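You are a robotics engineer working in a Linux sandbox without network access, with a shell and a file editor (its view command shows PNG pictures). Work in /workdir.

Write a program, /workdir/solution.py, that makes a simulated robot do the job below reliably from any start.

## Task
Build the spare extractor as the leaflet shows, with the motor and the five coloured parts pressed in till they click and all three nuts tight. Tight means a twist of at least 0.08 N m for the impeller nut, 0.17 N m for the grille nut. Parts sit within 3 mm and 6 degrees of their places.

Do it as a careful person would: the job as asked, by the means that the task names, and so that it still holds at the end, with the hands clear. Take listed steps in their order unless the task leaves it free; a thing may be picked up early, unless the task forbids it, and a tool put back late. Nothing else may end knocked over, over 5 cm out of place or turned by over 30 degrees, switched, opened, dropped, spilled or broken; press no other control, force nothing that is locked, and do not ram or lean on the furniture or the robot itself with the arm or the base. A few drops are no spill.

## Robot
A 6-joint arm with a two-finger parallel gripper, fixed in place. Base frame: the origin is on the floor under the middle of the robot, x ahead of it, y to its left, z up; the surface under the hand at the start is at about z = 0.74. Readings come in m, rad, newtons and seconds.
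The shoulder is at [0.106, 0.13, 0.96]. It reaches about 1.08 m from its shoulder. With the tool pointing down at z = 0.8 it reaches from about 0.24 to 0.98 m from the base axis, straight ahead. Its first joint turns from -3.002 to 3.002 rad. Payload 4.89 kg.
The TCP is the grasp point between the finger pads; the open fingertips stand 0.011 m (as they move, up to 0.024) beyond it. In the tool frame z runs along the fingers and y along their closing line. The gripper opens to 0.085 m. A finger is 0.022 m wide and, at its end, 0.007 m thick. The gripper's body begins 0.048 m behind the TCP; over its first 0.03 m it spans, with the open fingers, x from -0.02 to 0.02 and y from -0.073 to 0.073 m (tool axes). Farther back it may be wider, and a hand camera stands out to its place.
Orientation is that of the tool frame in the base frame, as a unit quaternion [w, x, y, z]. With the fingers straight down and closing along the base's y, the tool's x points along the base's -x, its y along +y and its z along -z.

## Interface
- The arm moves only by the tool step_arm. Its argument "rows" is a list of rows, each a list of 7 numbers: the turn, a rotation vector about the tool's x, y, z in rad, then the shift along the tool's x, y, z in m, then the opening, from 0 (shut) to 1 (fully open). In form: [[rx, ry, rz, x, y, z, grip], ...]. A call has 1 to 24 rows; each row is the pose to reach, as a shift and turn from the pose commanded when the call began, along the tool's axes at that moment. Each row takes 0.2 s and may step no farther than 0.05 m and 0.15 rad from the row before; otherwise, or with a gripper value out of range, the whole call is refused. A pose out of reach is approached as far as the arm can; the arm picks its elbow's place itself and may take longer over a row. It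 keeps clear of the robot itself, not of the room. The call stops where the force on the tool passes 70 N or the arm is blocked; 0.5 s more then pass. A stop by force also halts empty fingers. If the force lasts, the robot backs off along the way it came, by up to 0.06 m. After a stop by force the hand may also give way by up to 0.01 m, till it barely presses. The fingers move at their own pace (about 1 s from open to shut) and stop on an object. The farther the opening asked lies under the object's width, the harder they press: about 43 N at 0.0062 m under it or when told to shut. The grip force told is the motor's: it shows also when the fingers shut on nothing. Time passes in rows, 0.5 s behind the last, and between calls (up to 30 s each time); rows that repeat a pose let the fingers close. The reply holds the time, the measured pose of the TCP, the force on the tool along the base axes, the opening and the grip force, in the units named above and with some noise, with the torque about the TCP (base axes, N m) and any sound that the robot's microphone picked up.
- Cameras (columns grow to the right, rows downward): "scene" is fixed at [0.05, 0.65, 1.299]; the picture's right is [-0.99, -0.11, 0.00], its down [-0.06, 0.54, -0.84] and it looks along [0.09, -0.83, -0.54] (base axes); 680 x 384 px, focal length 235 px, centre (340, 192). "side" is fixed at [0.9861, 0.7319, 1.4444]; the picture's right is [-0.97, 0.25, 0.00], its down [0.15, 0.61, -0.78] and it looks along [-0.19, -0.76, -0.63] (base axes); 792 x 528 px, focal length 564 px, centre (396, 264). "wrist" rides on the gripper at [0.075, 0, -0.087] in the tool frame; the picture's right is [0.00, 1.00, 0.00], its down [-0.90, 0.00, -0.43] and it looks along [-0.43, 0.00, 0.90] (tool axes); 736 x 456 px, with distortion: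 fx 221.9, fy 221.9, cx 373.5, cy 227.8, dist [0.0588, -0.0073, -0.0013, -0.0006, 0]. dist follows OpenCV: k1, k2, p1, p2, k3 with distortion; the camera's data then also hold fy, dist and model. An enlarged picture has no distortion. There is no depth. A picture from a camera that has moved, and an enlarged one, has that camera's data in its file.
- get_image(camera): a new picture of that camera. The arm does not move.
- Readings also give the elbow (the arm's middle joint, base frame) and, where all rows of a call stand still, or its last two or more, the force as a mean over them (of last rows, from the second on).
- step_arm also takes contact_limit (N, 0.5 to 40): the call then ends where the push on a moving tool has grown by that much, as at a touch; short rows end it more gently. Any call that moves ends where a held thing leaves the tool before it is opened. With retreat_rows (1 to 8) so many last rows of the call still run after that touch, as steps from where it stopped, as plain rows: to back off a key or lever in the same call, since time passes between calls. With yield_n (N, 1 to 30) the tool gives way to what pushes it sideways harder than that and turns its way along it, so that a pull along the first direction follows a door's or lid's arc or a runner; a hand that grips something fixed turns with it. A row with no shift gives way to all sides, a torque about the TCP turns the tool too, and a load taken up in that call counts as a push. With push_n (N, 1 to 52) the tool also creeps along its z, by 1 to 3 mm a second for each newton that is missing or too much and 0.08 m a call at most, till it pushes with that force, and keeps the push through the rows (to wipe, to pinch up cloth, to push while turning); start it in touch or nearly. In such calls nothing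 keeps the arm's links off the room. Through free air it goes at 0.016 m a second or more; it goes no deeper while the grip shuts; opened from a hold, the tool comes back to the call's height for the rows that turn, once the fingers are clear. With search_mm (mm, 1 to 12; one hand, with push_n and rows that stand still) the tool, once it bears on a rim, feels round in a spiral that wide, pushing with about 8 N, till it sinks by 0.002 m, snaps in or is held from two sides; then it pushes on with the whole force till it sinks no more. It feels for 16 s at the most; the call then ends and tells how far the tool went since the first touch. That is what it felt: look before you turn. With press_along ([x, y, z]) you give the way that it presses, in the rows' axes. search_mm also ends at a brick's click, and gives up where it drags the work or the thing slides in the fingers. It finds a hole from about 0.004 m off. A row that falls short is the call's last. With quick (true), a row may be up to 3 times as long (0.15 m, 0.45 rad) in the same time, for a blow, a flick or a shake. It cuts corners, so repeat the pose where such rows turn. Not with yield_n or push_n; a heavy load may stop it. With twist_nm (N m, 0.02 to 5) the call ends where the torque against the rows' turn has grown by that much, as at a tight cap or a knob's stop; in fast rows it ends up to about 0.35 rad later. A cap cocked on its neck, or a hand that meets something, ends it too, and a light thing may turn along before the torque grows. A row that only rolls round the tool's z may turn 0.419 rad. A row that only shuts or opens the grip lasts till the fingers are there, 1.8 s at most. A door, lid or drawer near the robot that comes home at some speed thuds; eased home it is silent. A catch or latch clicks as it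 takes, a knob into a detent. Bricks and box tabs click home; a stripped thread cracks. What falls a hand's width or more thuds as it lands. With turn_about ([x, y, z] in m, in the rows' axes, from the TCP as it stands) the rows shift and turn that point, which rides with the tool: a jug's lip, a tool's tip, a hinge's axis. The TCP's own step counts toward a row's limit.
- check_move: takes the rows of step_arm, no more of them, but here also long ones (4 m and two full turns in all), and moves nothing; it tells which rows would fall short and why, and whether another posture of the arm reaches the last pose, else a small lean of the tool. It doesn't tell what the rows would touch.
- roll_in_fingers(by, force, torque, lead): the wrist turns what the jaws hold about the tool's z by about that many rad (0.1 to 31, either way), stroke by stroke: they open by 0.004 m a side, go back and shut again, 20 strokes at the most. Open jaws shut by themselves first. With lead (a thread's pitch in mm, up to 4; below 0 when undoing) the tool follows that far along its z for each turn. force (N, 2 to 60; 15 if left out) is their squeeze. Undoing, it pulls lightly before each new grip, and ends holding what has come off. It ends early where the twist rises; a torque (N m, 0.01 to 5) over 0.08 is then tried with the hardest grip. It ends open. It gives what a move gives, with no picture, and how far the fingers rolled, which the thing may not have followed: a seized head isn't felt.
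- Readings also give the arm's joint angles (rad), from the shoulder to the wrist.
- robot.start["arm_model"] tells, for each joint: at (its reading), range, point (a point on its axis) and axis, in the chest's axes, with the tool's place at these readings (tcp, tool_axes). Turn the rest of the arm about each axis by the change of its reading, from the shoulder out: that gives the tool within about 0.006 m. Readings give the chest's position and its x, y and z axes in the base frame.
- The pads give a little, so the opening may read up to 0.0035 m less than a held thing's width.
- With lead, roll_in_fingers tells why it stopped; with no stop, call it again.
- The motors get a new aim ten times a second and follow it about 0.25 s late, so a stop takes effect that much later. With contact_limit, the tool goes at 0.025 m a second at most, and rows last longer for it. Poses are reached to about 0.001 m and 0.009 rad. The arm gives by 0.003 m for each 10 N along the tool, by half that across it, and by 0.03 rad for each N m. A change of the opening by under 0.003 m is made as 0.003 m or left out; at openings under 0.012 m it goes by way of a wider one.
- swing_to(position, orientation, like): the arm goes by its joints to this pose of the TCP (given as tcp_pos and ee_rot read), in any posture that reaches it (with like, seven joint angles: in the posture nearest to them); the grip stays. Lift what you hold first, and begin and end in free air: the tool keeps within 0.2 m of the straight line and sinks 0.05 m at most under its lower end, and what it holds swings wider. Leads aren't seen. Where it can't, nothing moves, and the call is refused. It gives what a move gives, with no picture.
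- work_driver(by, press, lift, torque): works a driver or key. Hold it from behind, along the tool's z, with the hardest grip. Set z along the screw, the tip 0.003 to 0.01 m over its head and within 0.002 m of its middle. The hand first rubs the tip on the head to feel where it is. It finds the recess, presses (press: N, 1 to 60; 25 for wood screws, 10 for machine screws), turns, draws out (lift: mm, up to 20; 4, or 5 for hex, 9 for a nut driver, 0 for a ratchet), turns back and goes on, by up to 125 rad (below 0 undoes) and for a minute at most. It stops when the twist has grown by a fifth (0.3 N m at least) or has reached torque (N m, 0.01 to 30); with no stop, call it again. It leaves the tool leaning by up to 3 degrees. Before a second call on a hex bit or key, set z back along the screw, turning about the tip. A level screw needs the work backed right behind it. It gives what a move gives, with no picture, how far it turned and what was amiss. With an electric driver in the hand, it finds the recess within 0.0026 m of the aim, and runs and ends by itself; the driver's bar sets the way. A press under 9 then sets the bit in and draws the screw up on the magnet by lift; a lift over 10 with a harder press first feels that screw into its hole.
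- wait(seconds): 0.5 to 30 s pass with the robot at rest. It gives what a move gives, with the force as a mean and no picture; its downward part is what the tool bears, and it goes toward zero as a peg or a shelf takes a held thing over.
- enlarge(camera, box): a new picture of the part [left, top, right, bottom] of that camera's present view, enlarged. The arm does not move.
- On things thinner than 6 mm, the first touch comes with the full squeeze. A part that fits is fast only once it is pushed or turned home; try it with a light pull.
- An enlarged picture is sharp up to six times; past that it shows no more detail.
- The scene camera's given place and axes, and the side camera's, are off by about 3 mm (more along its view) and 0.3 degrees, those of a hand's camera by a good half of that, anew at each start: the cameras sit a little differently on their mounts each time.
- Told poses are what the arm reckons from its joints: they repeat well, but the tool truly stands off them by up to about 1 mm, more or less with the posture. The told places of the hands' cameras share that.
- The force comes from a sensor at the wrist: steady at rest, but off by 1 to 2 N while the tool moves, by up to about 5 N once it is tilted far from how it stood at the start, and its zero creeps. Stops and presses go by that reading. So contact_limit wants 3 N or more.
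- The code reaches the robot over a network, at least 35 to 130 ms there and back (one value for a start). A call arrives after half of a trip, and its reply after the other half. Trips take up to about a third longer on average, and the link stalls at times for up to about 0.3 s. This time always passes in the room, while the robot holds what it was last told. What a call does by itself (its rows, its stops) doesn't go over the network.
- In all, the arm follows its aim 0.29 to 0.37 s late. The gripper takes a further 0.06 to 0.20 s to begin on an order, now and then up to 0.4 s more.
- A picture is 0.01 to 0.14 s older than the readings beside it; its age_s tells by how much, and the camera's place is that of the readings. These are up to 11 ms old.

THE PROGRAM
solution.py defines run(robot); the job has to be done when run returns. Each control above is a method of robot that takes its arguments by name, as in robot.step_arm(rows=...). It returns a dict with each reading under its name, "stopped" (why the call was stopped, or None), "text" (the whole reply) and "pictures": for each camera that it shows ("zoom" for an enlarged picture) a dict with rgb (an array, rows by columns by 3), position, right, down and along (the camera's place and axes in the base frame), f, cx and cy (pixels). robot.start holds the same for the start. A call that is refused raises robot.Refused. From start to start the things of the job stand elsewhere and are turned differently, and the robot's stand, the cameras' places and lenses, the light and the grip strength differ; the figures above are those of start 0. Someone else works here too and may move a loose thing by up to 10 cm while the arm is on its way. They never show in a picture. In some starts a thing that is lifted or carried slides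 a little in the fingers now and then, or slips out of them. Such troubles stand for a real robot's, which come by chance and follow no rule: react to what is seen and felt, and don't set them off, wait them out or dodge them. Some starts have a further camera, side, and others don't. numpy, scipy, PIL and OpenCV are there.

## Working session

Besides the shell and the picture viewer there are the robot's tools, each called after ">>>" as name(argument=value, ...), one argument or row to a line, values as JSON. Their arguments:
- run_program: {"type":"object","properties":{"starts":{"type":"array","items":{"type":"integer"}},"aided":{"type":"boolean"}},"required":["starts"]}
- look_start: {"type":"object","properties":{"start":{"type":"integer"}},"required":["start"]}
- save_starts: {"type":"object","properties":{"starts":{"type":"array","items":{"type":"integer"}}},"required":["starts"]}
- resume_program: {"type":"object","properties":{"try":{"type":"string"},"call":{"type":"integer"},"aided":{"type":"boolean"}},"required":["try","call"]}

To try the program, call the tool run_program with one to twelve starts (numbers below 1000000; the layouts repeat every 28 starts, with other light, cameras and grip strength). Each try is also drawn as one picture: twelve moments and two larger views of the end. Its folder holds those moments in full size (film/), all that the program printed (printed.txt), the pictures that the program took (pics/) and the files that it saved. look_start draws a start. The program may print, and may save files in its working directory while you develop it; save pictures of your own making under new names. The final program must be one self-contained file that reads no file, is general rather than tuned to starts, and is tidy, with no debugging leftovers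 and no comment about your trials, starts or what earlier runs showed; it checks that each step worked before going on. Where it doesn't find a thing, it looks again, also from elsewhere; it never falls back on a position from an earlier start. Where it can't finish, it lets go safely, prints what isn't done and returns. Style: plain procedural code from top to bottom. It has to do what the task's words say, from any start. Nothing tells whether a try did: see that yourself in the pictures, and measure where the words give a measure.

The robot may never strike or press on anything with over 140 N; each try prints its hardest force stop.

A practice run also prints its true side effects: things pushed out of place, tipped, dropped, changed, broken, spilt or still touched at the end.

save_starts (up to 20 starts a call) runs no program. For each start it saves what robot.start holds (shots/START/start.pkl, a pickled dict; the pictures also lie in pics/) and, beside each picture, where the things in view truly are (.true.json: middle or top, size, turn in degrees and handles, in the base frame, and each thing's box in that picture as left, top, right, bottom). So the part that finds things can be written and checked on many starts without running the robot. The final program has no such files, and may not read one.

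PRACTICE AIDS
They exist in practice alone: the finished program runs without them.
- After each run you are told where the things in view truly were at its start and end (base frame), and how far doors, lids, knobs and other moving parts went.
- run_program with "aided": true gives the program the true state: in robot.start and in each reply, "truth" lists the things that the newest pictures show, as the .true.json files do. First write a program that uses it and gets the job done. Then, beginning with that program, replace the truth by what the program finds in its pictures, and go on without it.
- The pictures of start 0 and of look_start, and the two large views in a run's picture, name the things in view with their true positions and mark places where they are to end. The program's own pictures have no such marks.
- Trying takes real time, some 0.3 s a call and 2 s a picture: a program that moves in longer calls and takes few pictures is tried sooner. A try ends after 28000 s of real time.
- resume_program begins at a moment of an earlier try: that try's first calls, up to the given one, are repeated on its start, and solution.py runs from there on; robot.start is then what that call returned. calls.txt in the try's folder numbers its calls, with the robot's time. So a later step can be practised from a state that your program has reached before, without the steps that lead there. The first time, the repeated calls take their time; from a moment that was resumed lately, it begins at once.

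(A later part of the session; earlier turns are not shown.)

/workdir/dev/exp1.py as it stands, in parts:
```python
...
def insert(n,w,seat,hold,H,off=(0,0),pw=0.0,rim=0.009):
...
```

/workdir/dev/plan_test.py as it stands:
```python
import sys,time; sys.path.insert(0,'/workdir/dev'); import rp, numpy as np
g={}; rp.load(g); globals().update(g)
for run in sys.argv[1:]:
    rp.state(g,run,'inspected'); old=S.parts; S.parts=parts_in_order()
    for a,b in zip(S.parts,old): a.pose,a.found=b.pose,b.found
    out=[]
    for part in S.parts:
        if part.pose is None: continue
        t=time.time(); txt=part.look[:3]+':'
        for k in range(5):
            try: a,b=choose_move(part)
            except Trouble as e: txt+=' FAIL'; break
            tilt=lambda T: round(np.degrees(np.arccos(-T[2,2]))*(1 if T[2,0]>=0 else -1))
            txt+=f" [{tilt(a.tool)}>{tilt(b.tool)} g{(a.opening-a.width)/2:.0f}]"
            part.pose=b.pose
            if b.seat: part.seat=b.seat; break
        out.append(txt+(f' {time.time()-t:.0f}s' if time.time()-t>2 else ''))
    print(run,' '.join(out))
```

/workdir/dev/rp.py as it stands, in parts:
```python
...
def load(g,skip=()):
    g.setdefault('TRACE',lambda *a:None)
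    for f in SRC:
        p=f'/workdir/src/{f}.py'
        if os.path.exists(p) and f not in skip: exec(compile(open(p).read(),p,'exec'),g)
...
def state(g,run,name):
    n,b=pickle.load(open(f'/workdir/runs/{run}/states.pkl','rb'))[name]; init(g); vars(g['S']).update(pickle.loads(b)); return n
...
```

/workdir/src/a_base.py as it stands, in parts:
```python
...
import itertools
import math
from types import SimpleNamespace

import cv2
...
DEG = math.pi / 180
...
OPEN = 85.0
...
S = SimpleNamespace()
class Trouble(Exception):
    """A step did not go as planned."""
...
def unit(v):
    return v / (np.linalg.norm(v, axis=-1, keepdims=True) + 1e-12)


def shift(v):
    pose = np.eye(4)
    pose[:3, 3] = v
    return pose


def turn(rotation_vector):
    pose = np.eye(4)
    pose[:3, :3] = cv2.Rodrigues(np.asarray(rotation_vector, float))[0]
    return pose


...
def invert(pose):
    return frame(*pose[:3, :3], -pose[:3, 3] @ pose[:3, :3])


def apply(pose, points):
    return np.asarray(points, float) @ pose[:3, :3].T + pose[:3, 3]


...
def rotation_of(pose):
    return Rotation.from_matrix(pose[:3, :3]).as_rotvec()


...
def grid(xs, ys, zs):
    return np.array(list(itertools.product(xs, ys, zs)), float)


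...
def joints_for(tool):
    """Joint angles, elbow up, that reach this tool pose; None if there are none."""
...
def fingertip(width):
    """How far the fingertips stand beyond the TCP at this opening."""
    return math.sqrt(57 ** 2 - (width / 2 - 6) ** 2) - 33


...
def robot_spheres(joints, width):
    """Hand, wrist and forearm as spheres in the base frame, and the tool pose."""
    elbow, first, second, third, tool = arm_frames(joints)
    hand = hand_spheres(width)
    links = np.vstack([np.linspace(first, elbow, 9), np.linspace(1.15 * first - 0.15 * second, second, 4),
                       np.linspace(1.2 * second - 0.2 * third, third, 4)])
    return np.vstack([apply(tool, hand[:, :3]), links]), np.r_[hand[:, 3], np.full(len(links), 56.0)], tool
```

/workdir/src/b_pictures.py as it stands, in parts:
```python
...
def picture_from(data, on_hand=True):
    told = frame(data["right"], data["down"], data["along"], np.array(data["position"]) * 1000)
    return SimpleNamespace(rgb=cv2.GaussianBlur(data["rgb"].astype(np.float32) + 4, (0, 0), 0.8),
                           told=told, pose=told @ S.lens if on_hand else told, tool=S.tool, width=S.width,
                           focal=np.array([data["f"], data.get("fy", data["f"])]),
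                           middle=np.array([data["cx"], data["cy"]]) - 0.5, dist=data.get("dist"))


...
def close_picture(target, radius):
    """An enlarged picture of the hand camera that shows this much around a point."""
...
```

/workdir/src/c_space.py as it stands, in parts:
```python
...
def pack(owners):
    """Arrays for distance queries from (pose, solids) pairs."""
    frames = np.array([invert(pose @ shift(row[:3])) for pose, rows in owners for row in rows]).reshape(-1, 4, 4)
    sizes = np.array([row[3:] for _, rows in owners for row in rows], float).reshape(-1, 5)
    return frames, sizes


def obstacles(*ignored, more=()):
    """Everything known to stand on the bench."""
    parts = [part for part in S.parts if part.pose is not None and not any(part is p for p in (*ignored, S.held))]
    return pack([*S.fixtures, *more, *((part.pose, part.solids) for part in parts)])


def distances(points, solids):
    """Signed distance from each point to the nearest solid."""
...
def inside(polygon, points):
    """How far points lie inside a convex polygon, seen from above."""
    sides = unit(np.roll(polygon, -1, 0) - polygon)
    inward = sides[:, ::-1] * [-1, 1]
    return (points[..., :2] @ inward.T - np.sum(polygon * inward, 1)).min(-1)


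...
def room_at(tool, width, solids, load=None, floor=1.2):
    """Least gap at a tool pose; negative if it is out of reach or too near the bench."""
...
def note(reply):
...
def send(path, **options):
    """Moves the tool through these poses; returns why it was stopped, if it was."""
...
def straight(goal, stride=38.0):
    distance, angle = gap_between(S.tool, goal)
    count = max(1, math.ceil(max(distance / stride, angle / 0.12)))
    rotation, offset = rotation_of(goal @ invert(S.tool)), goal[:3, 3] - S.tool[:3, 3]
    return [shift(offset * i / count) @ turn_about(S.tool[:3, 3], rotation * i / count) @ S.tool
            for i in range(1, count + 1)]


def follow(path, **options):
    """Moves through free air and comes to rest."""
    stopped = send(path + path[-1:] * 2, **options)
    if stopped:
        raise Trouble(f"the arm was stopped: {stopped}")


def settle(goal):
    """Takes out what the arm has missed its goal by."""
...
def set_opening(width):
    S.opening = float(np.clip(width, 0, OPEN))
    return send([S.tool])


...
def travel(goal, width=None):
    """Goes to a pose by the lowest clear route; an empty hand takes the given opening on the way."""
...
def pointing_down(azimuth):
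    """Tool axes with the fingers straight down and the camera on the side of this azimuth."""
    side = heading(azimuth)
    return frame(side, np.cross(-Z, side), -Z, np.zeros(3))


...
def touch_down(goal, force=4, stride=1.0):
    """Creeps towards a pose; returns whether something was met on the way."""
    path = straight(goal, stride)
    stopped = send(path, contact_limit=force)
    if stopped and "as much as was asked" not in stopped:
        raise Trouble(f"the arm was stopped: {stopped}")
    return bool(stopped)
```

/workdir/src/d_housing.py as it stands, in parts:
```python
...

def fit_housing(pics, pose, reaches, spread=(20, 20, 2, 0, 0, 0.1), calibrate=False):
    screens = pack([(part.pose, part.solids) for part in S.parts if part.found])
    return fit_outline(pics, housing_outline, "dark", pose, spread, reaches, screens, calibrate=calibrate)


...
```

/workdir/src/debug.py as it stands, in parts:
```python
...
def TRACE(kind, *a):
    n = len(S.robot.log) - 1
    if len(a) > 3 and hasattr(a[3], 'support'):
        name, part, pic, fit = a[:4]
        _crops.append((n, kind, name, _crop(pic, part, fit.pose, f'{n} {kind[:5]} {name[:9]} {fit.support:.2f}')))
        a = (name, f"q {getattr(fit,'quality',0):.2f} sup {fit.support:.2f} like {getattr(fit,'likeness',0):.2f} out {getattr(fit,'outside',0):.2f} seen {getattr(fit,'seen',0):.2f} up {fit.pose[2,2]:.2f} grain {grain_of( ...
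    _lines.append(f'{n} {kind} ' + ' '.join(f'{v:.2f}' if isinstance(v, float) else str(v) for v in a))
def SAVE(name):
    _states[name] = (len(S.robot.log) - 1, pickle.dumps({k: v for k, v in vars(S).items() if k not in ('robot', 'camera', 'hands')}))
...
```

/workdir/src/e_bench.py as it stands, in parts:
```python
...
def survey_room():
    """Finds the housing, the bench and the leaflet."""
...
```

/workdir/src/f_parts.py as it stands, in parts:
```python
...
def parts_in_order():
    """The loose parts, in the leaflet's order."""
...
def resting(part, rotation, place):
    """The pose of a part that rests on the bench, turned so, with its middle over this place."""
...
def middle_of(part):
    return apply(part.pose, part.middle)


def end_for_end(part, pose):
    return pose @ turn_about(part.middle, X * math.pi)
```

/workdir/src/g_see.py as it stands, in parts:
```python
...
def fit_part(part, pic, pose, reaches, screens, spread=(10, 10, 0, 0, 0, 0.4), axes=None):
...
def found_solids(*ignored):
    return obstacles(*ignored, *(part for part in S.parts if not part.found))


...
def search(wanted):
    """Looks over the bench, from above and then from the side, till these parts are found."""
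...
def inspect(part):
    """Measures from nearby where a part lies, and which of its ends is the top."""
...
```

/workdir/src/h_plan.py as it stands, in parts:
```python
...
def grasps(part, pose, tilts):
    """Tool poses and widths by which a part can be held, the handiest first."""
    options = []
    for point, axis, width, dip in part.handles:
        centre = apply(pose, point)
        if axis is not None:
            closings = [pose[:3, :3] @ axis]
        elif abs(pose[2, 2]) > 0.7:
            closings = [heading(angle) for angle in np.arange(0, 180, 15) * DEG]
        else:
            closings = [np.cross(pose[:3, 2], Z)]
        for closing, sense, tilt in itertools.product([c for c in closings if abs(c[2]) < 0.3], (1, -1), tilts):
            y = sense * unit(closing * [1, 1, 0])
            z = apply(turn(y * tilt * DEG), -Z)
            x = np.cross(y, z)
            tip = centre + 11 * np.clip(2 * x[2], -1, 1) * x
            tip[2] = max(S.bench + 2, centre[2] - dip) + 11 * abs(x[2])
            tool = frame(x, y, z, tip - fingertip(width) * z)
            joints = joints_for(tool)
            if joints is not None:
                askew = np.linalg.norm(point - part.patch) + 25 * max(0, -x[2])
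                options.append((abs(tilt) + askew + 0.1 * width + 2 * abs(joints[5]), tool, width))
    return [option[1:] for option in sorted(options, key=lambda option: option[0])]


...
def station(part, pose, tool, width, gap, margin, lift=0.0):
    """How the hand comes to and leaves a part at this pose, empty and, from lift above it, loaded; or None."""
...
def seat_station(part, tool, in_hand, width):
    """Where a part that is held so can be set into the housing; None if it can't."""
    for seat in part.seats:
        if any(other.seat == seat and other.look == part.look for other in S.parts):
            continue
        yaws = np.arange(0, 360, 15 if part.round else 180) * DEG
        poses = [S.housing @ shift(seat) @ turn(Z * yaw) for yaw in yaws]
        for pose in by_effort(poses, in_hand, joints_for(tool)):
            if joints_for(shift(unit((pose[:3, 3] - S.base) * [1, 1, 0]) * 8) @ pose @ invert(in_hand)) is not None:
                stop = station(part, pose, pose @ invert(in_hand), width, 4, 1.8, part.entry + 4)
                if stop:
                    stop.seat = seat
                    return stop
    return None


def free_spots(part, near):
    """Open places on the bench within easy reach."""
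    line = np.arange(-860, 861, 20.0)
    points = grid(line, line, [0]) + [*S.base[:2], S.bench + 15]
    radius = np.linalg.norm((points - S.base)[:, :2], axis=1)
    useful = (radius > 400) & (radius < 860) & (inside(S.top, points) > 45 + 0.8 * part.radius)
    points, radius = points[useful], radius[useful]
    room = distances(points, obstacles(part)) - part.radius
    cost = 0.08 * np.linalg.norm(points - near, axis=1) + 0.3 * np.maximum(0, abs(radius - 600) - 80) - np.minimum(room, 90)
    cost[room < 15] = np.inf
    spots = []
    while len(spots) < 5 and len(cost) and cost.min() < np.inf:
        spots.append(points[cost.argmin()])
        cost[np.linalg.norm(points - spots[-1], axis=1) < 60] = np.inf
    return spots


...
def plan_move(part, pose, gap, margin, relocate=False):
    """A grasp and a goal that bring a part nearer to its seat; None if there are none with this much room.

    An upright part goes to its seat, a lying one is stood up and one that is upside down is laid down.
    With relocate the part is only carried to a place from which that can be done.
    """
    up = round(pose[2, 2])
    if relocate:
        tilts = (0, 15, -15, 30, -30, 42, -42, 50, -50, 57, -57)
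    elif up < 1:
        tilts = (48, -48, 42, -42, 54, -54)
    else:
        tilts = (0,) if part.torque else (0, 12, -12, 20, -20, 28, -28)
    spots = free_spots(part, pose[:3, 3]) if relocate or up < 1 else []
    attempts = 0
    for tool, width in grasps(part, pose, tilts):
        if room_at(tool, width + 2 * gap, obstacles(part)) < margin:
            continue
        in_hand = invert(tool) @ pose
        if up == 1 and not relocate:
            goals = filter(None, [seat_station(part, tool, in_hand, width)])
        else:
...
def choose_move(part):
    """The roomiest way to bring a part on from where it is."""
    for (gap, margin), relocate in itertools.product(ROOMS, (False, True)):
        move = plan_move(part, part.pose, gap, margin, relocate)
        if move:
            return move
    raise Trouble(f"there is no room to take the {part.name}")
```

```bash
cd /workdir; python - <<'E'
def sub(f,a,b,n=1):
    s=open(f).read(); assert s.count(a)>=1,(f,a); open(f,'w').write(s.replace(a,b) if n==0 else s.replace(a,b,n))
f='src/h_plan.py'
sub(f,'''    if relocate:
        tilts = (0, 15, -15, 30, -30, 42, -42, 50, -50, 57, -57)
    elif up < 1:
        tilts = (48, -48, 42, -42, 54, -54)
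    else:
        tilts = (0,) if part.torque else (0, 12, -12, 20, -20, 28, -28)
''','''    if relocate:
        tilts = (0, 15, 25, 32, 38, 42, 45, 48, 52, 57)
    elif up < 1:
        tilts = (45, 50)
    else:
        tilts = (0,) if part.torque else (0, 12, 20, 28)
''')
sub(f,'(1, -1), tilts):','(1, -1),\n                                                      {*tilts, *(-t for t in tilts)}):')
sub(f,'''    for seat in part.seats:
        if any(''','''    if part.clicks and min(apply(invert(in_hand), grid((-11, 11), [0], [fingertip(width)]))[:, 2]) < part.entry + 2:
        return None
    for seat in part.seats:
        if any(''')
sub('dev/plan_test.py','''g{(a.opening-a.width)/2:.0f}]"''','''g{(a.opening-a.width)/2:.0f}"+(f" w{a.width:.0f} r{np.linalg.norm((b.pose[:3,3]-S.base)[:2]):.0f}" if '-v' in sys.argv else '')+"]"''')
sub('dev/plan_test.py','for run in sys.argv[1:]:',"for run in [a for a in sys.argv[1:] if a!='-v']:")
E
python dev/plan_test.py -v 019_start{1,5,9}; python dev/plan_test.py 019_start{8,11,14,15,20} 018_start3
```

```text
019_start1 ora: [45>-45 g7 w40 r528] [0>0 g7 w16 r870] gre: [45>-45 g7 w26 r656] [0>0 g7 w18 r684] blu: [0>0 g7 w36 r620] [45>-45 g7 w36 r625] [0>0 g7 w22 r751] red: [0>0 g7 w14 r730] [45>-45 g7 w14 r740] [0>0 g7 w14 r711] yel: [0>0 g7 w27 r633] [45>-45 g7 w20 r628] [0>0 g7 w20 r811] met: [0>0 g7 w44 r604] [45>-45 g7 w40 r616] [0>0 g7 w40 r777] gre: [0>0 g7 w4 r777] tea: [0>0 g7 w36 r777] bla: [0>0 g7 w26 r777] whi: [32>32 g7 w48 r679] [0>0 g7 w48 r777] met: [0>0 g7 w24 r815] met: [15>15 g7 w24 r740] [0>0 g7 w24 r745]
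019_start5 ora: [0>0 g7 w27 r609] [45>-45 g7 w40 r616] [20>20 g7 w40 r958] gre: [0>0 g7 w26 r618] [45>-45 g7 w26 r612] [0>0 g7 w18 r774] blu: [45>-45 g7 w36 r608] [0>0 g7 w22 r834] red: [45>-45 g7 w14 r703] [0>0 g7 w14 r798] yel: [32>32 g7 w20 r714] [45>-45 g7 w20 r703] [0>0 g7 w20 r903] met: [0>0 g7 w44 r614] [45>-45 g7 w40 r645] [12>12 g7 w40 r865] gre: [0>0 g7 w4 r865] tea: [0>0 g7 w36 r865] bla: [0>0 g7 w26 r865] whi: [45>45 g7 w48 r705] [0>0 g7 w48 r865] met: [0>0 g7 w24 r899] met: [0>0 g7 w24 r836]
019_start9 ora: [0>0 g7 w40 r551] [45>-45 g7 w40 r565] [12>12 g7 w16 r921] gre: [45>-45 g7 w26 r556] [0>0 g7 w18 r730] blu: [45>-45 g7 w36 r666] [0>0 g7 w22 r809] red: [45>-45 g7 w14 r557] [0>0 g7 w14 r764] yel: [0>0 g7 w20 r575] [45>-45 g7 w20 r565] [0>0 g7 w20 r849] met: [15>15 g4 w44 r632] [45>-45 g7 w40 r645] [0>0 g7 w40 r825] gre: [0>0 g7 w4 r825] tea: [0>0 g7 w36 r825] bla: [0>0 g7 w26 r825] whi: [32>32 g7 w48 r660] [0>0 g7 w48 r825] met: [15>15 g7 w24 r680] [0>0 g7 w24 r870] met: [0>0 g7 w24 r786]
019_start8 ora: [45>-45 g7] [0>0 g7] gre: [57>57 g7] [45>-45 g7] [0>0 g7] blu: [45>-45 g7] [0>0 g7] red: [-15>-15 g4] [45>-45 g7] [0>0 g7] yel: [0>0 g7] [45>-45 g7] [0>0 g7] met: [45>-45 g7] [0>0 g7] gre: [0>0 g7] bla: [0>0 g7] whi: [20>20 g7] met: [0>0 g7] met: [0>0 g7]
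019_start11 ora: [0>0 g7] [45>-45 g7] [0>0 g7] gre: [15>15 g7] [45>-45 g7] [0>0 g7] blu: [45>-45 g7] [0>0 g7] red: [15>15 g7] [45>-45 g7] [0>0 g7] yel: [0>0 g7] [45>-45 g7] [0>0 g7] met: [45>-45 g7] [0>0 g7] gre: [0>0 g7] tea: [0>0 g7] bla: [0>0 g7] whi: [38>38 g7] [0>0 g7] met: [0>0 g7] met: [0>0 g7]
019_start14 ora: [15>15 g7] [45>-45 g7] [12>12 g7] gre: [45>-45 g7] [0>0 g7] blu: [0>0 g7] [45>-45 g7] [0>0 g7] red: [45>-45 g7] [0>0 g7] yel: [45>-45 g7] [0>0 g7] met: [0>0 g7] [45>-45 g7] [0>0 g7] gre: [0>0 g7] tea: [0>0 g7] bla: [0>0 g7] whi: [42>42 g7] [0>0 g7] met: [0>0 g7] met: [0>0 g7]
019_start15 ora: [0>0 g7] [45>-45 g7] [0>0 g7] gre: [45>-45 g7] [0>0 g7] blu: [15>15 g4] [45>-45 g7] [0>0 g7] red: [0>0 g7] [45>-45 g7] [0>0 g7] yel: [45>45 g2] [45>-45 g7] [0>0 g7] met: [45>-45 g7] [0>0 g7] gre: [0>0 g7] tea: [0>0 g7] bla: [0>0 g7] whi: [0>0 g7] met: [0>0 g7] met: [0>0 g7]
019_start20 ora: [0>0 g7] [45>-45 g7] [0>0 g7] gre: [45>-45 g7] [0>0 g7] blu: [0>0 g7] [45>-45 g7] [0>0 g7] red: [0>0 g7] [45>-45 g7] [0>0 g7] yel: [15>15 g7] [45>-45 g7] [0>0 g7] met: [45>-45 g7] [0>0 g7] gre: [0>0 g7] tea: [0>0 g7] bla: [0>0 g7] whi: [0>0 g7] met: [0>0 g7] met: [57>57 g4] [0>0 g7]
018_start3 ora: [0>0 g7] [45>-45 g7] [0>0 g7] gre: [15>15 g2] [45>-45 g7] [0>0 g7] blu: [0>0 g7] [45>-45 g7] [0>0 g7] red: [0>0 g7] [45>-45 g7] [0>0 g7] yel: [0>0 g7] [45>-45 g7] [0>0 g7] met: [0>0 g7] [45>-45 g7] [0>0 g7] gre: [0>0 g7] tea: [0>0 g7] bla: [0>0 g7] whi: [12>12 g7] met: [0>0 g7] met: [0>0 g7]
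```

```bash
cd /workdir; sed -i 's/askew = np.linalg.norm(point - part.patch) + 25 \* max(0, -x\[2\])/askew = np.linalg.norm(point - part.patch) + 25 * max(0, -x[2]) + 3 * max(0, -dip)/' src/h_plan.py; cat > /tmp/t2.py <<'E'
import sys,time; sys.path.insert(0,'/workdir/dev'); import rp, numpy as np
np.set_printoptions(precision=1,suppress=True,linewidth=160)
g={}; rp.load(g); globals().update(g)
run,i='019_start5',5
rp.state(g,run,'inspected'); old=S.parts; S.parts=parts_in_order()
for k,(a,b) in enumerate(zip(S.parts,old)): a.pose,a.found=(b.pose,b.found) if k>=i else (S.housing@shift(a.seats[0]),True)
part=S.parts[i]
for k in range(2):
    a,b=choose_move(part); part.pose=b.pose
for t,w in grasps(part,part.pose,(0,12))[:120:8]:
    ih=invert(t)@part.pose
    print(round(np.degrees(np.arccos(-t[2,2]))), invert(ih)[:3,3], min(apply(invert(ih), grid((-11, 11), [0], [fingertip(w)]))[:, 2]), bool(seat_station(part,t,ih,w)), bool(station(part,part.pose,t,w,7,5)))
E
python /tmp/t2.py
```

```text
0 [ 0.   0.  35.3] 12.999999999894932 False False
0 [-0.   0.  35.3] 12.999999999894762 False False
0 [ 0.   0.  35.3] 12.999999999894928 False False
0 [-0.   0.  41.3] 18.99999999985894 False False
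0 [-0.   0.  41.3] 18.999999999858787 False False
0 [-0.   0.  41.3] 18.999999999858854 False False
0 [-0.   0.  41.3] 18.999999999859025 False False
12 [ 0.1 -0.  37.1] 12.99999999989194 False False
12 [ 0.1  0.  37.1] 12.999999999891898 False False
12 [ 0.1  0.1 37.1] 12.99999999989177 False True
12 [ 0.   0.1 37.1] 12.999999999891749 False True
12 [-0.   0.1 37.1] 12.999999999891742 False True
0 [-0.   0.  51.3] 28.99999999979893 True False
0 [-0.   0.  51.3] 28.999999999798682 True False
12 [ 0.2 -0.  43.1] 18.999999999855284 False False
```

```bash
cd /workdir; cat >> /tmp/t2.py <<'E'
t,w=grasps(part,part.pose,(0,))[50]
print(part.pose, t, w)
wp=obstacles(part,more=[(part.pose,part.solids)])
for L in (0,4,20,40,80,140):
    print(L, room_at(shift(Z*L)@t,54,wp), room_at(shift(Z*L)@t,40,obstacles(part),apply(invert(t)@part.pose,part.skin)))
j=joints_for(t); p,r,_=robot_spheres(j,54); d=distances(p,obstacles(part))-r; k=d.argmin(); print(d[k],k-len(p),p[k],apply(invert(S.housing),p[k]), (inside(S.room,p)-r).min())
E
python /tmp/t2.py | tail -16
```

```text
0 [-0.   0.  51.3] 28.999999999798682 True False
12 [ 0.2 -0.  43.1] 18.999999999855284 False False
[[   0.7    0.7   -0.   379.9]
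 [  -0.7    0.7   -0.  -560. ]
 [  -0.     0.     1.   740.5]
 [   0.     0.     0.     1. ]] [[   0.    -1.     0.   379.9]
 [  -1.    -0.     0.  -560. ]
 [   0.    -0.    -1.   781.8]
 [   0.     0.     0.     1. ]] 40
0 -2.9305881424052416 -1.0
4 -2.9305881424051563 -2.9305881424051563
20 -2.930588142405071 -2.930588142405071
40 -2.930588142405128 -2.930588142405128
80 -2.9305881424051563 -2.9305881424051563
140 -2.930588142405071 -2.930588142405071
97.90297544608859 -101 [ 432.4 -567.6  812.8] [ 495.4 -120.7   13.3] -2.9305881424052416
```

```bash
cd /workdir; python - <<'E'
def sub(f,a,b,n=1):
    s=open(f).read(); assert s.count(a)>=1,(f,a); open(f,'w').write(s.replace(a,b) if n==0 else s.replace(a,b,n))
sub('src/h_plan.py','''    cost = 0.08 * np.linalg.norm(points - near, axis=1) + 0.3 * np.maximum(0, abs(radius - 600) - 80) - np.minimum(room, 90)
''','''    cost = (0.08 * np.linalg.norm(points - near, axis=1) + 0.3 * np.maximum(0, abs(radius - 600) - 80)
            + 0.5 * np.maximum(0, 260 - inside(S.room, points)) - np.minimum(room, 90))
''')
E
python dev/plan_test.py -v 019_start{5,14}
cat > src/i_do.py <<'E'


# ---------------------------------------------------------------- taking and setting down

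def held_pose(part):
    return S.tool @ part.in_hand


def check_grip(part, width):
    if not -3.8 < S.width - width < 1.5:
        raise Trouble(f"the {part.name} is not between the fingers")


def pick(part, stop):
    """Takes a part by a planned grasp, after a last look from just above it."""
    travel(shift(stop.empty) @ stop.tool, stop.opening)
    settle(shift(stop.empty) @ stop.tool)
    pic = close_picture(middle_of(part), 1.3 * part.radius + 6)
    fit = fit_part(part, pic, part.pose, (3, 1.5, 1), found_solids(part), (2, 2, 0.3, 0, 0, 0.05))
    grip = apply(invert(part.pose) @ stop.tool, Z * fingertip(stop.width))
    offset = (apply(fit.pose, grip) - apply(part.pose, grip)) * [1, 1, 0]
    TRACE("hover", part.name, part, pic, fit, offset)
    if fit.seen > 0.25 and (fit.likeness < 0.5 or fit.quality < 0.4 * part.bar or np.linalg.norm(offset) > 4):
        raise Trouble(f"the {part.name} has moved")
    tool = shift(offset) @ stop.tool
    S.retreat = shift(stop.empty) @ tool
    if touch_down(shift(unit(stop.empty) * 2) @ tool, 8, 4):
        raise Trouble(f"the hand met something on its way to the {part.name}")
    settle(tool)
    set_opening(stop.width - 7)
    follow([S.tool])
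    TRACE("grip", part.name, S.width, stop.width, S.force)
    check_grip(part, stop.width)
    part.in_hand, S.held, S.grip = invert(stop.tool) @ stop.pose, part, S.width
    S.retreat = shift(stop.loaded) @ tool
    follow(straight(S.retreat, 12))
    S.retreat = None
    check_grip(part, stop.width)


def see_in_hand(part):
    """Measures how a part sits between the fingers."""
    pose = held_pose(part)
    pic = close_picture(apply(pose, part.middle), 1.2 * part.radius + 4)
    screens, axes = obstacles(), S.tool[:3, :3]
    firm = fit_part(part, pic, pose, (2, 1, 0.7), screens, (0.8, 0.15, 0.15, 0.004, 0.012, 0.012), axes)
    loose = fit_part(part, pic, pose, (6, 3, 1.5, 0.7), screens, (4, 0.3, 4, 0.004, 0.2, 0.012), axes)
    for name, fit in (("firm", firm), ("loose", loose)):
        d = invert(S.tool) @ fit.pose @ invert(part.in_hand); c = apply(part.in_hand, part.middle)
        TRACE(name, part.name, part, pic, fit, apply(d, c) - c, rotation_of(d) / DEG, round(fit.misfit))
    fit = loose if loose.support > firm.support + 0.12 else firm
    if fit.support > 0.3:
        part.in_hand = invert(S.tool) @ fit.pose


def let_go(part, stop):
    """Eases the push, opens the jaws and draws the hand back."""
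    ease_off()
    part.pose, part.found, S.held = held_pose(part), True, None
    S.retreat = shift(stop.empty) @ S.tool
    set_opening(stop.opening)
    follow(straight(S.retreat, 12))
    S.retreat = None


def ease_off():
    """Lifts the tool's aim till it barely presses."""
    for _ in range(4):
        excess = S.force[2] - S.unloaded - 2
        if excess < 2:
            break
        send([shift(Z * excess / 3) @ S.tool] * 3)


def lower(part, tool):
    """Lowers the held part by touch towards a tool pose; returns how far above that pose it met something."""
    S.unloaded = S.force[2]
    touch_down(shift(-3 * Z) @ tool)
    return S.tool[2, 3] - tool[2, 3]


def set_down(part, stop):
    """Sets the held part down on the bench."""
    travel(shift(stop.loaded) @ stop.tool)
    check_grip(part, stop.width)
    see_in_hand(part)
    tool = stop.pose @ invert(part.in_hand)
    if room_at(tool, S.width, obstacles(), floor=0.3) < 1:
        tool = stop.tool
    S.retreat = shift(stop.loaded) @ tool
    follow(straight(S.retreat))
    if not touch_down(shift(6 * Z) @ tool, 6, 4):
        settle(shift(6 * Z) @ tool)
    height = lower(part, tool)
    TRACE("setdown", part.name, height)
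    if height > 8:
        raise Trouble(f"the {part.name} met something above the bench")
    let_go(part, stop)
    part.pose = resting(part, stop.pose, middle_of(part))


# ---------------------------------------------------------------- building in

def push(force, rows=6, **options):
    """Presses straight down with the tool."""
    down = [float(v) for v in -S.tool[2, :3]]
    stopped = send([S.tool] * rows, push_n=force, press_along=down, **options)
    TRACE("push", force, S.tool[:3, 3] - S.housing[:3, 3], S.force, stopped)


def seat_in_view(part, stop):
    """The pose of a part's seat as the hand camera sees the housing from here."""
    radius = 105 if part.seats[0][:2] == (0, 0) or part.torque else 45
    pic = close_picture(apply(S.housing, [*stop.seat[:2], 0]), radius)
    screens = [(held_pose(part), part.solids)]
    fit = fit_housing([pic], S.housing, (2, 1, 0.7), (1, 1, 0.15, 0, 0, 0.002), more=screens)
    pose = fit.pose @ invert(S.housing) @ stop.pose
    TRACE("seat", part.name, f"sup {fit.support:.2f} share {fit.share:.2f}", pose[:3, 3] - stop.pose[:3, 3])
    return pose if fit.support > 0.4 else stop.pose


def insert(part, stop):
    """Brings the held part into its socket or on to its pin; returns the tool pose at which it would be home."""
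    travel(shift(stop.loaded + Z * (part.entry + 4)) @ stop.tool)
    check_grip(part, stop.width)
    see_in_hand(part)
    above = shift(Z * (part.entry + 4))
    S.retreat = shift(stop.loaded) @ above @ stop.pose @ invert(part.in_hand)
    if room_at(stop.pose @ invert(part.in_hand), stop.opening, obstacles()) < 0.3 or joints_for(S.retreat) is None:
        S.retreat = None
        raise Trouble(f"the {part.name} has slid too far in the fingers")
    follow(straight(S.retreat))
    follow(straight(shift(8 * Z) @ above @ stop.pose @ invert(part.in_hand), 12))
    seat = stop.pose if part.name == "grille" else seat_in_view(part, stop)
    for x, y in ((0, 0), (0, 0), (1.2, 0), (-1.2, 0), (0, 1.2), (0, -1.2), (2.5, 0), (-2.5, 0)):
        see_in_hand(part)
        tool = shift(S.tool[:3, :2] @ [x, y] * [1, 1, 0]) @ seat @ invert(part.in_hand)
        settle(above @ tool)
        height = touched = lower(part, tool)
        if part.clicks and not S.clicked:
            push(18)
        elif height > part.entry - 1.8:
            push(8, search_mm=4)
        height = S.tool[2, 3] - tool[2, 3]
        TRACE("insert", part.name, x, y, touched, height, S.tool[:2, 3] - tool[:2, 3], S.force)
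        if S.clicked or height < part.entry - 1.8:
            return tool, touched
        ease_off()
        follow(straight(shift(Z * max(0, touched - part.entry)) @ above @ tool, 5))
    raise Trouble(f"the {part.name} did not go in")


def pressing_pose(point, opening):
    """A free tool pose whose fingertips rest on a point."""
    solids, options = obstacles(), []
    for azimuth, tilt in itertools.product(np.arange(0, 360, 15) * DEG, (0, 8, 16, 24)):
        tool = pointing_down(azimuth) @ turn(Y * tilt * DEG)
        tool[:3, 3] = point - apply(tool, [-11 * np.sign(tool[2, 0].round(2)), 0, fingertip(opening)])
        joints = joints_for(shift(Z * 35) @ tool)
        if joints is not None and joints[2] > 0.25:
            options.append((tilt + abs(joints - S.joints).sum(), tool))
    for _, tool in sorted(options, key=lambda option: option[0]):
        if min(room_at(shift(Z * lift) @ tool, opening, solids) for lift in (12, 25)) > 3:
            return tool
    raise Trouble("there is no room to press")


def feel_top(part, seat):
    """Sets the fingertips on a part's top; returns the tool pose that they would have if it were home."""
    opening = 0 if part.ends else 14
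    tool = pressing_pose(apply(seat, Z * part.solids[0][2] * 2), opening)
    S.retreat = shift(Z * 35) @ tool
    travel(S.retreat, opening)
    follow(straight(shift(Z * 13) @ tool, 12))
    settle(shift(Z * 13) @ tool)
    return tool, lower(part, tool)


def press_home(part, seat):
    """Presses on a part's top till it clicks."""
    tool, height = feel_top(part, seat)
    TRACE("top", part.name, height, S.clicked)
    for force in (20, 30, 40, 52):
        if S.clicked and height < 2:
            break
        push(force)
        height = S.tool[2, 3] - tool[2, 3]
    ease_off()
    follow(straight(S.retreat, 12))
    S.retreat = None
    TRACE("pressed", part.name, height, S.clicked)
    if not S.clicked or height > 2:
        raise Trouble(f"the {part.name} did not click")


def screw_home(part, tool):
    """Turns a nut that stands on its thread till it is tight; tool is the hand's pose when it is home."""
    height = S.tool[2, 3] - tool[2, 3]
    ease_off()
    S.held = None
    for _ in range(7):
        reply = note(S.robot.roll_in_fingers(by=25, force=15, torque=part.torque, lead=0.8))
        S.opening = S.width
        rolled = float(re.search(r"fingers rolled: ([-\d.]+)", reply["text"]).group(1))
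        height = max(0.3, height - 0.8 * rolled / (2 * math.pi))
        TRACE("roll", part.name, rolled, height, S.tool[:3, 3] - tool[:3, 3], reply["stopped"])
        if "torque asked for" in (reply["stopped"] or ""):
            return
        settle(shift(Z * height) @ tool)
    raise Trouble(f"the {part.name} did not get tight")


def build_in(part, stop):
    """Sets the held part into the housing and makes it fast."""
    S.clicked = False
    tool, touched = insert(part, stop)
    seat = tool @ part.in_hand
    if part.ends == "chamfer" and touched < 2 and not S.clicked:
        part.in_hand, part.evidence = end_for_end(part, part.in_hand), 3.0
        raise Trouble(f"the {part.name} is upside down")
    if part.torque:
        screw_home(part, tool)
    elif not part.clicks:
        push(10, 4)
        height = S.tool[2, 3] - tool[2, 3]
        TRACE("seated", part.name, height)
        if height > 2:
            raise Trouble(f"the {part.name} does not go down")
    let_go(part, stop)
    part.pose, part.seat = stop.pose, stop.seat
    if part.clicks:
        press_home(part, seat)
    elif part.torque:
        tool, height = feel_top(part, seat)
        follow(straight(S.retreat, 12))
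        TRACE("top", part.name, height)
        if height > 1.8:
            raise Trouble(f"the {part.name} is not down")
E
cat > src/j_run.py <<'E'


# ---------------------------------------------------------------- the job

def begin(robot):
    S.robot, S.hands, S.lens, S.clicked, S.held, S.room, S.fixtures = robot, {}, np.eye(4), False, None, None, []
    S.base = (np.array(robot.start["chest position"]) + robot.start["arm_model"]["point"][0]) * 1000
    S.bench, S.opening, S.parts, S.retreat, S.unloaded = 740.0, OPEN, parts_in_order(), None, 0.0
    note(robot.start)
    S.camera = picture_from(robot.start["pictures"]["wrist"])
    S.mount = invert(S.tool) @ S.camera.told


def install(part):
    for _ in range(6):
        SAVE(part.name + str(_))
        inspect(part)
        start, goal = choose_move(part)
        TRACE("move", part.name, part.evidence, start.tool[2, 2], start.width, start.opening, goal.seat, start.empty, goal.loaded)
        pick(part, start)
        if goal.seat:
            return build_in(part, goal)
        set_down(part, goal)


def run(robot):
    begin(robot)
    survey_room()
    search(S.parts)
    for part in S.parts:
        install(part)
E
python - <<'E'
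def sub(f,a,b,n=1):
    s=open(f).read(); assert s.count(a)>=1,(f,a); open(f,'w').write(s.replace(a,b) if n==0 else s.replace(a,b,n))
sub('/workdir/src/a_base.py','import math\n','import math\nimport re\n')
sub('/workdir/src/d_housing.py','''calibrate=False):
    screens = pack([(part.pose, part.solids) for part in S.parts if part.found])
''','''calibrate=False, more=()):
    screens = pack([*more, *((part.pose, part.solids) for part in S.parts if part.found and part is not S.held)])
''')
E
cat > b.sh <<'E'
#!/bin/bash
cd /workdir; ./build.sh a_base.py b_pictures.py c_space.py d_housing.py e_bench.py f_parts.py g_see.py h_plan.py i_do.py j_run.py debug.py
E
chmod +x b.sh; ./b.sh; python -m pyflakes solution.py 2>/dev/null | head
```

```text
019_start5 ora: [0>0 g7 w27 r608] [45>-45 g7 w40 r610] [20>20 g7 w40 r958] gre: [0>0 g7 w26 r615] [45>-45 g7 w26 r610] [0>0 g7 w18 r774] blu: [45>-45 g7 w36 r608] [0>0 g7 w22 r834] red: [45>-45 g7 w14 r703] [0>0 g7 w14 r798] yel: [32>32 g7 w20 r714] [45>-45 g7 w20 r703] [0>0 g7 w20 r903] met: [0>0 g7 w40 r582] [45>-45 g7 w40 r622] [0>0 g7 w40 r865] gre: [0>0 g7 w4 r865] tea: [0>0 g7 w36 r865] bla: [0>0 g7 w26 r865] whi: [45>45 g7 w48 r705] [0>0 g7 w48 r865] met: [0>0 g7 w24 r899] met: [0>0 g7 w24 r836]
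019_start14 ora: [15>15 g7 w27 r752] [45>-45 g7 w40 r740] [12>12 g7 w40 r936] gre: [45>-45 g7 w26 r728] [0>0 g7 w18 r756] blu: [0>0 g7 w36 r708] [45>-45 g7 w36 r700] [0>0 g7 w22 r809] red: [45>-45 g7 w14 r700] [0>0 g7 w14 r776] yel: [45>-45 g7 w20 r784] [0>0 g7 w20 r888] met: [0>0 g7 w40 r661] [45>-45 g7 w40 r700] [0>0 g7 w40 r845] gre: [0>0 g7 w4 r845] tea: [0>0 g7 w36 r845] bla: [0>0 g7 w26 r845] whi: [42>42 g7 w48 r708] [0>0 g7 w48 r845] met: [0>0 g7 w24 r876] met: [0>0 g7 w24 r821]
1671 /workdir/solution.py
```

```bash
cd /workdir; sed -i 's/opening = 0 if part.ends else 14/opening = 0 if part.ends else 17/' src/i_do.py; ./b.sh
```

```text
1671 /workdir/solution.py
```

>>> run_program(
  starts=[10,5],
  aided=true,
)

```text
start 10: the program ran to its end; ended at 527 s after 333 calls; force stops 0; side effects: none; picture: runs/020_start10/film.png
truly, at the start (base frame, m): inlet ring middle [0.703, -0.231, 0.754], turned -35.0 degrees; fan impeller middle [0.611, 0.025, 0.752], turned -106.0 degrees; fan grille middle [0.591, 0.601, 0.766], turned -87.0 degrees; timer module middle [0.636, -0.086, 0.751], turned -57.0 degrees; humidity sensor middle [0.348, -0.059, 0.749], turned 144.0 degrees; terminal block middle [0.342, 0.062, 0.748], turned -57.0 degrees; motor capacitor middle [0.57, 0.428, 0.75], turned 16.0 degrees; pilot lamp middle [0.422, 0.598, 0.747], turned -70.0 degrees; fan motor middle [0.494, 0.033, 0.76], turned -151.0 degrees; impeller nut middle [0.405, 0.486, 0.746], turned 42.0 degrees; grille nut middle [0.682, 0.235, 0.747], turned 171.0 degrees; grille nut middle [0.419, 0.027, 0.747], turned -38.0 degrees
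truly, at the end (base frame, m): inlet ring middle [0.703, -0.231, 0.754], turned -35.0 degrees; fan impeller middle [0.611, 0.025, 0.752], turned -106.0 degrees; fan grille middle [0.591, 0.601, 0.766], turned -87.0 degrees; timer module middle [0.46, 0.266, 0.813], turned 90.0 degrees; humidity sensor middle [0.46, 0.132, 0.813], turned 91.0 degrees; terminal block middle [0.602, 0.264, 0.812], turned 90.0 degrees; motor capacitor middle [0.57, 0.428, 0.75], turned 16.0 degrees; pilot lamp middle [0.381, 0.6, 0.753], turned 179.0 degrees; fan motor middle [0.494, 0.033, 0.76], turned -151.0 degrees; impeller nut middle [0.405, 0.486, 0.746], turned 42.0 degrees; grille nut middle [0.682, 0.235, 0.747], turned 171.0 degrees; grille nut middle [0.419, 0.027, 0.747], turned -38.0 degrees
Traceback (most recent call last):
  File "solution.py", line 1665, in run
    _run(rec)
    ~~~~^^^^^
  File "solution.py", line 1619, in run
    install(part)
    ~~~~~~~^^^^^^
  File "solution.py", line 1606, in install
    start, goal = choose_move(part)
                  ~~~~~~~~~~~^^^^^^
  File "solution.py", line 1350, in choose_move
    raise Trouble(f"there is no room to take the {part.name}")
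<run_path>.Trouble: there is no room to take the pilot lamp

calls 334 pictures 69 robot time 526.9 cpu 1248

start 5: the program ran to its end; ended at 751 s after 443 calls; force stops 1, the hardest at 70 N; side effects: none; picture: runs/020_start5/film.png
truly, at the start (base frame, m): inlet ring middle [0.581, -0.565, 0.754], turned -112.0 degrees; fan impeller middle [0.706, -0.633, 0.752], turned -144.0 degrees; fan grille middle [1.117, -0.158, 0.766], turned -44.0 degrees; timer module middle [0.599, -0.405, 0.751], turned 13.0 degrees; humidity sensor middle [0.623, -0.456, 0.749], turned -146.0 degrees; terminal block middle [0.666, -0.379, 0.748], turned 124.0 degrees; motor capacitor middle [0.962, -0.047, 0.75], turned 15.0 degrees; pilot lamp middle [0.862, 0.001, 0.747], turned 45.0 degrees; fan motor middle [0.76, -0.441, 0.76], turned -75.0 degrees; impeller nut middle [0.572, -0.347, 0.746], turned 5.0 degrees; grille nut middle [0.829, -0.133, 0.747], turned 73.0 degrees; grille nut middle [0.668, -0.502, 0.747], turned -46.0 degrees
truly, at the end (base frame, m): inlet ring middle [0.581, -0.565, 0.754], turned -112.0 degrees; fan impeller middle [0.706, -0.633, 0.752], turned -144.0 degrees; fan grille middle [1.117, -0.158, 0.766], turned -44.0 degrees; timer module middle [0.867, -0.208, 0.813], turned 45.0 degrees; humidity sensor middle [0.772, -0.303, 0.813], turned 45.0 degrees; terminal block middle [0.966, -0.31, 0.812], turned -135.0 degrees; motor capacitor middle [0.721, -0.18, 0.753], turned 114.0 degrees; pilot lamp middle [0.817, -0.251, 0.813], turned 104.0 degrees; fan motor middle [0.76, -0.441, 0.76], turned -75.0 degrees; impeller nut middle [0.572, -0.347, 0.746], turned 5.0 degrees; grille nut middle [0.829, -0.133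, 0.747], turned 73.0 degrees; grille nut middle [0.668, -0.502, 0.747], turned -46.0 degrees
Traceback (most recent call last):
  File "solution.py", line 1665, in run
    _run(rec)
    ~~~~^^^^^
  File "solution.py", line 1619, in run
    install(part)
    ~~~~~~~^^^^^^
  File "solution.py", line 1606, in install
    start, goal = choose_move(part)
                  ~~~~~~~~~~~^^^^^^
  File "solution.py", line 1350, in choose_move
    raise Trouble(f"there is no room to take the {part.name}")
<run_path>.Trouble: there is no room to take the capacitor

calls 444 pictures 85 robot time 750.8 cpu 973
```

```bash
cd /workdir; grep -vE 'identify|letter|chamfer' runs/020_start10/trace.txt | cut -c1-190 | head -70; grep -E 'STOPPED' runs/020_start5/trace.txt | cut -c1-300;  grep -E 'lamp|capac' runs/020_start10/trace.txt | tail -12 | cut -c1-190
```

```text
48 move terminal block 1.40 -0.97 27 41 None [ 0.  0. 32.] [ 0.  0. 32.]
54 hover terminal block q 0.98 sup 0.98 like 1.00 out 0.00 seen 1.00 up -0.00 grain 0.17 err [-0.28  0.17 -0.63] [ 0.34 -0.31  0.  ]
61 grip terminal block 26.70 27 [ 0.2 -0.5  0.5]
64 firm terminal block q 0.97 sup 0.97 like 1.00 out 0.00 seen 1.00 up 0.01 grain 0.15 err [-0.32  0.06 -0.26] [ 0.35 -0.11 -0.02] [-0.   -0.1   0.13] 21
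64 loose terminal block q 0.96 sup 0.96 like 1.00 out 0.00 seen 1.00 up 0.01 grain 0.15 err [-0.25  0.04 -0.27] [ 0.4  -0.16 -0.02] [-0.   -0.97  0.15] 22
71 setdown terminal block 0.44
76 move terminal block 1.40 -0.71 40.00 54.00 None [ 0.  0. 32.] [ 0.  0. 32.]
82 hover terminal block q 0.73 sup 0.73 like 1.00 out 0.00 seen 1.00 up -0.00 grain 0.18 err [ 0.79  0.73 -0.11] [-0.26 -0.65 -0.  ]
89 grip terminal block 40.00 40.00 [-0.4 -1.1  0.3]
93 firm terminal block q 0.88 sup 0.88 like 1.00 out 0.00 seen 1.00 up 1.00 grain 0.16 err [ 0.01 -0.98 -0.39] [ 0.75  0.08 -0.01] [ 0.03 -0.32 -0.2 ] 77
93 loose terminal block q 0.99 sup 0.99 like 1.00 out 0.00 seen 1.00 up 1.00 grain 0.16 err [-0.06 -0.49  0.08] [0.73 0.12 0.68] [ 0.02  4.74 -0.2 ] 8
100 setdown terminal block -0.30
105 move terminal block 1.40 -1.00 16.00 30.00 (-64, 72, 0) [ 0.  0. 32.] [ 0.  0. 32.]
111 hover terminal block q 0.96 sup 0.99 like 0.97 out 0.00 seen 1.00 up 1.00 grain 0.18 err [-0.51  0.28 -0.92] [ 0.11 -0.2   0.  ]
118 grip terminal block 16.10 16.00 [0.2 0.4 0.4]
121 firm terminal block q 0.74 sup 0.86 like 0.86 out 0.00 seen 1.00 up 1.00 grain 0.16 err [-0.07 -0.17 -0.73] [ 0.67 -0.36  0.01] [-0.09  0.06 -0.11] 57
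121 loose terminal block q 0.78 sup 0.91 like 0.86 out 0.00 seen 1.00 up 1.00 grain 0.16 err [-0.25 -0.02 -0.83] [ 0.82 -0.55 -0.09] [-0.09 -0.87  0.21] 41
124 seat terminal block sup 0.90 share 0.10 [ 0.16 -0.02 -0.01]
125 firm terminal block q 0.81 sup 0.94 like 0.86 out 0.00 seen 1.00 up 1.00 grain 0.17 err [-0.46 -0.21 -0.95] [-0.41  0.03 -0.02] [-0.01 -0.13  0.23] 29
125 loose terminal block q 0.80 sup 0.94 like 0.86 out 0.00 seen 1.00 up 1.00 grain 0.17 err [-0.45 -0.1  -0.85] [-0.3   0.05  0.07] [ 0.   -2.17  0.19] 27
131 push 18 [72.16 64.76 41.78] [-3.9 -0.9 18.1] None
131 insert terminal block 0 0 8.05 4.85 [0.47 0.39] [-3.9 -0.9 18.1]
142 top terminal block 4.61 False
143 push 20 [72.46 63.46 54.78] [-1.7 -1.1 20.7] None
144 HEARD : snap
144 push 30 [72.66 63.86 50.28] [-6.2 -0.8 29.7] None
148 pressed terminal block -0.39 True
153 move humidity sensor 1.40 -0.71 26.00 40.00 None [ 0.  0. 32.] [ 0.  0. 32.]
159 hover humidity sensor q 0.94 sup 0.94 like 1.00 out 0.00 seen 1.00 up 0.00 grain 0.15 err [-0.18 -0.08 -0.29] [ 0.56  0.23 -0.  ]
166 grip humidity sensor 26.00 26.00 [ 0.1  0.1 -0.7]
170 firm humidity sensor q 0.86 sup 0.86 like 1.00 out 0.00 seen 1.00 up 1.00 grain 0.13 err [-0.55 -1.72 -0.09] [0.83 0.15 0.03] [0.02 0.03 0.11] 57
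170 loose humidity sensor q 0.98 sup 0.98 like 1.00 out 0.00 seen 1.00 up 1.00 grain 0.13 err [-0.42 -0.22  0.76] [0.36 0.2  1.7 ] [-0.01  5.24  0.13] 15
177 setdown humidity sensor -0.20
182 move humidity sensor 1.40 -1.00 18.00 32.00 (68, -70, 0) [ 0.  0. 32.] [ 0.  0. 32.]
188 hover humidity sensor q 0.86 sup 0.99 like 0.88 out 0.00 seen 1.00 up 1.00 grain 0.16 err [-0.59 -0.26 -0.96] [-0.   -0.39  0.  ]
195 grip humidity sensor 18.00 18.00 [0.3 0.1 0. ]
198 firm humidity sensor q 0.55 sup 0.78 like 0.71 out 0.00 seen 1.00 up 1.00 grain 0.14 err [-0.52 -0.7   0.38] [ 0.   -0.16 -0.05] [-0.07  0.26 -0.01] 86
198 loose humidity sensor q 0.65 sup 0.94 like 0.69 out 0.00 seen 1.00 up 1.00 grain 0.14 err [-0.65 -0.03 -0.92] [ 0.66 -0.28 -1.34] [-0.1   0.81  0.26] 27
201 seat humidity sensor sup 0.83 share 0.14 [0.22 0.05 0.  ]
202 firm humidity sensor q 0.65 sup 0.92 like 0.70 out 0.00 seen 1.00 up 1.00 grain 0.14 err [-0.09 -0.2  -0.07] [ 0.09 -0.31  0.04] [-0.07 -0.04  0.11] 45
202 loose humidity sensor q 0.67 sup 0.95 like 0.70 out 0.00 seen 1.00 up 1.00 grain 0.14 err [-0.18 -0.55  0.39] [-0.26 -0.4   0.51] [-0.07  0.83  0.27] 29
208 push 18 [-70.14 -68.14  40.78] [-3.5  0.5 16.7] None
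208 insert humidity sensor 0 0 8.25 5.15 [ 0.2  -0.54] [-3.5  0.5 16.7]
218 top humidity sensor 4.20 False
219 push 20 [-69.34 -68.54  54.48] [-1.2  0.1 18.9] None
220 HEARD : snap
220 push 30 [-69.74 -68.54  50.28] [-6.9  0.6 30.9] None
222 pressed humidity sensor -0.40 True
225 move timer 1.40 -0.71 36.00 50.00 None [ 0.  0. 32.] [ 0.  0. 32.]
232 hover timer q 0.74 sup 0.74 like 1.00 out 0.00 seen 1.00 up -0.00 grain 0.17 err [ 0.02 -0.24 -0.23] [-0.36 -0.2  -0.  ]
239 grip timer 36.00 36.00 [ 0.5 -0.9  0.7]
243 firm timer q 0.73 sup 0.77 like 0.95 out 0.00 seen 1.00 up 1.00 grain 0.15 err [-0.07 -2.01 -0.57] [0.64 0.1  0.09] [-0.    0.19  0.04] 105
243 loose timer q 0.99 sup 0.99 like 1.00 out 0.00 seen 1.00 up 1.00 grain 0.15 err [-0.24 -0.47  0.3 ] [0.16 0.18 1.79] [-0.02  3.84 -0.02] 10
250 setdown timer -0.45
255 move timer 1.40 -1.00 22.00 36.00 (-66, -70, 0) [ 0.  0. 32.] [ 0.  0. 32.]
261 hover timer q 0.94 sup 0.99 like 0.95 out 0.00 seen 1.00 up 1.00 grain 0.18 err [ 0.05 -0.58 -0.94] [ 0.02 -0.09  0.  ]
268 grip timer 22.00 22.00 [1.  0.5 0.4]
271 firm timer q 0.35 sup 0.87 like 0.40 out 0.00 seen 1.00 up 1.00 grain 0.16 err [-0.3   0.2   0.08] [ 0.2  -0.16 -0.1 ] [ 0.   -0.14 -0.04] 61
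271 loose timer q 0.35 sup 0.92 like 0.38 out 0.00 seen 1.00 up 1.00 grain 0.16 err [-0.37  0.57 -0.45] [ 0.58 -0.23 -0.63] [ 0.01 -0.73  0.06] 32
274 seat timer sup 0.84 share 0.10 [ 0.56  0.06 -0.02]
275 firm timer q 0.44 sup 0.85 like 0.52 out 0.00 seen 1.00 up 1.00 grain 0.16 err [ 0.04  0.12 -0.18] [-0.05 -0.27 -0.07] [ 0.02 -0.08  0.04] 72
275 loose timer q 0.48 sup 0.90 like 0.54 out 0.00 seen 1.00 up 1.00 grain 0.16 err [-0.09  0.37 -0.52] [ 0.21 -0.4  -0.41] [ 0.03 -0.56  0.27] 54
281 push 18 [-70.24  66.36  41.98] [-3.5 -0.9 16.6] None
281 insert timer 0 0 7.89 5.39 [-0.28  0.17] [-3.5 -0.9 16.6]
291 top timer 5.52 False
292 push 20 [-68.64  65.96  55.48] [-1.4 -1.5 20.2] None
293 push 30 [-67.54  65.96  54.48] [-1.7 -2.1 29.3] None
294 HEARD : snap
294 push 40 [-69.04  66.06  50.48] [-6.7 -2.8 39. ] None
297 pressed timer -0.18 True
255 STOPPED stopped in row 3: the force on the tool passed its limit at 70 N (the readings are from after the stop); the commanded pose is now the measured one
300 move pilot lamp 1.40 -0.71 13.60 27.60 None [ 0.  0. 32.] [ 0.  0. 32.]
306 hover pilot lamp q 0.90 sup 0.91 like 0.99 out 0.00 seen 1.00 up -0.00 grain 0.13 err [-0.62 -0.1  -0.1 ] [ 0.21  0.24 -0.  ]
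313 grip pilot lamp 13.60 13.60 [ 0.8  0.1 -0.1]
316 firm pilot lamp q 0.65 sup 0.69 like 0.94 out 0.00 seen 1.00 up 1.00 grain 0.10 err [ 1.37 -0.21  0.09] [ 0.67 -0.25  0.02] [ 0.01 -0.04 -0.  ] 93
316 loose pilot lamp q 0.68 sup 0.70 like 0.97 out 0.00 seen 1.00 up 0.89 grain 0.10 err [-0.91  0.42  0.91] [-0.42 -0.46  2.27] [ 0.   26.54 -0.14] 105
323 setdown pilot lamp -0.41
328 identify pilot lamp q 0.77 sup 0.77 like 1.00 out 0.00 seen 1.00 up 1.00 grain 0.15 err [-0.14  0.36 -0.82] 0.45
328 chamfer pilot lamp 91 78 -0.90
331 identify pilot lamp q 0.81 sup 0.83 like 0.97 out 0.00 seen 1.00 up 1.00 grain 0.14 err [-0.1   0.89 -0.82] 0.45
331 chamfer pilot lamp 123 102 -0.82
333 identify pilot lamp q 0.84 sup 0.84 like 1.00 out 0.00 seen 1.00 up 1.00 grain 0.14 err [-0.16  0.65 -0.82] 0.45
333 chamfer pilot lamp 220 203 -0.80
```

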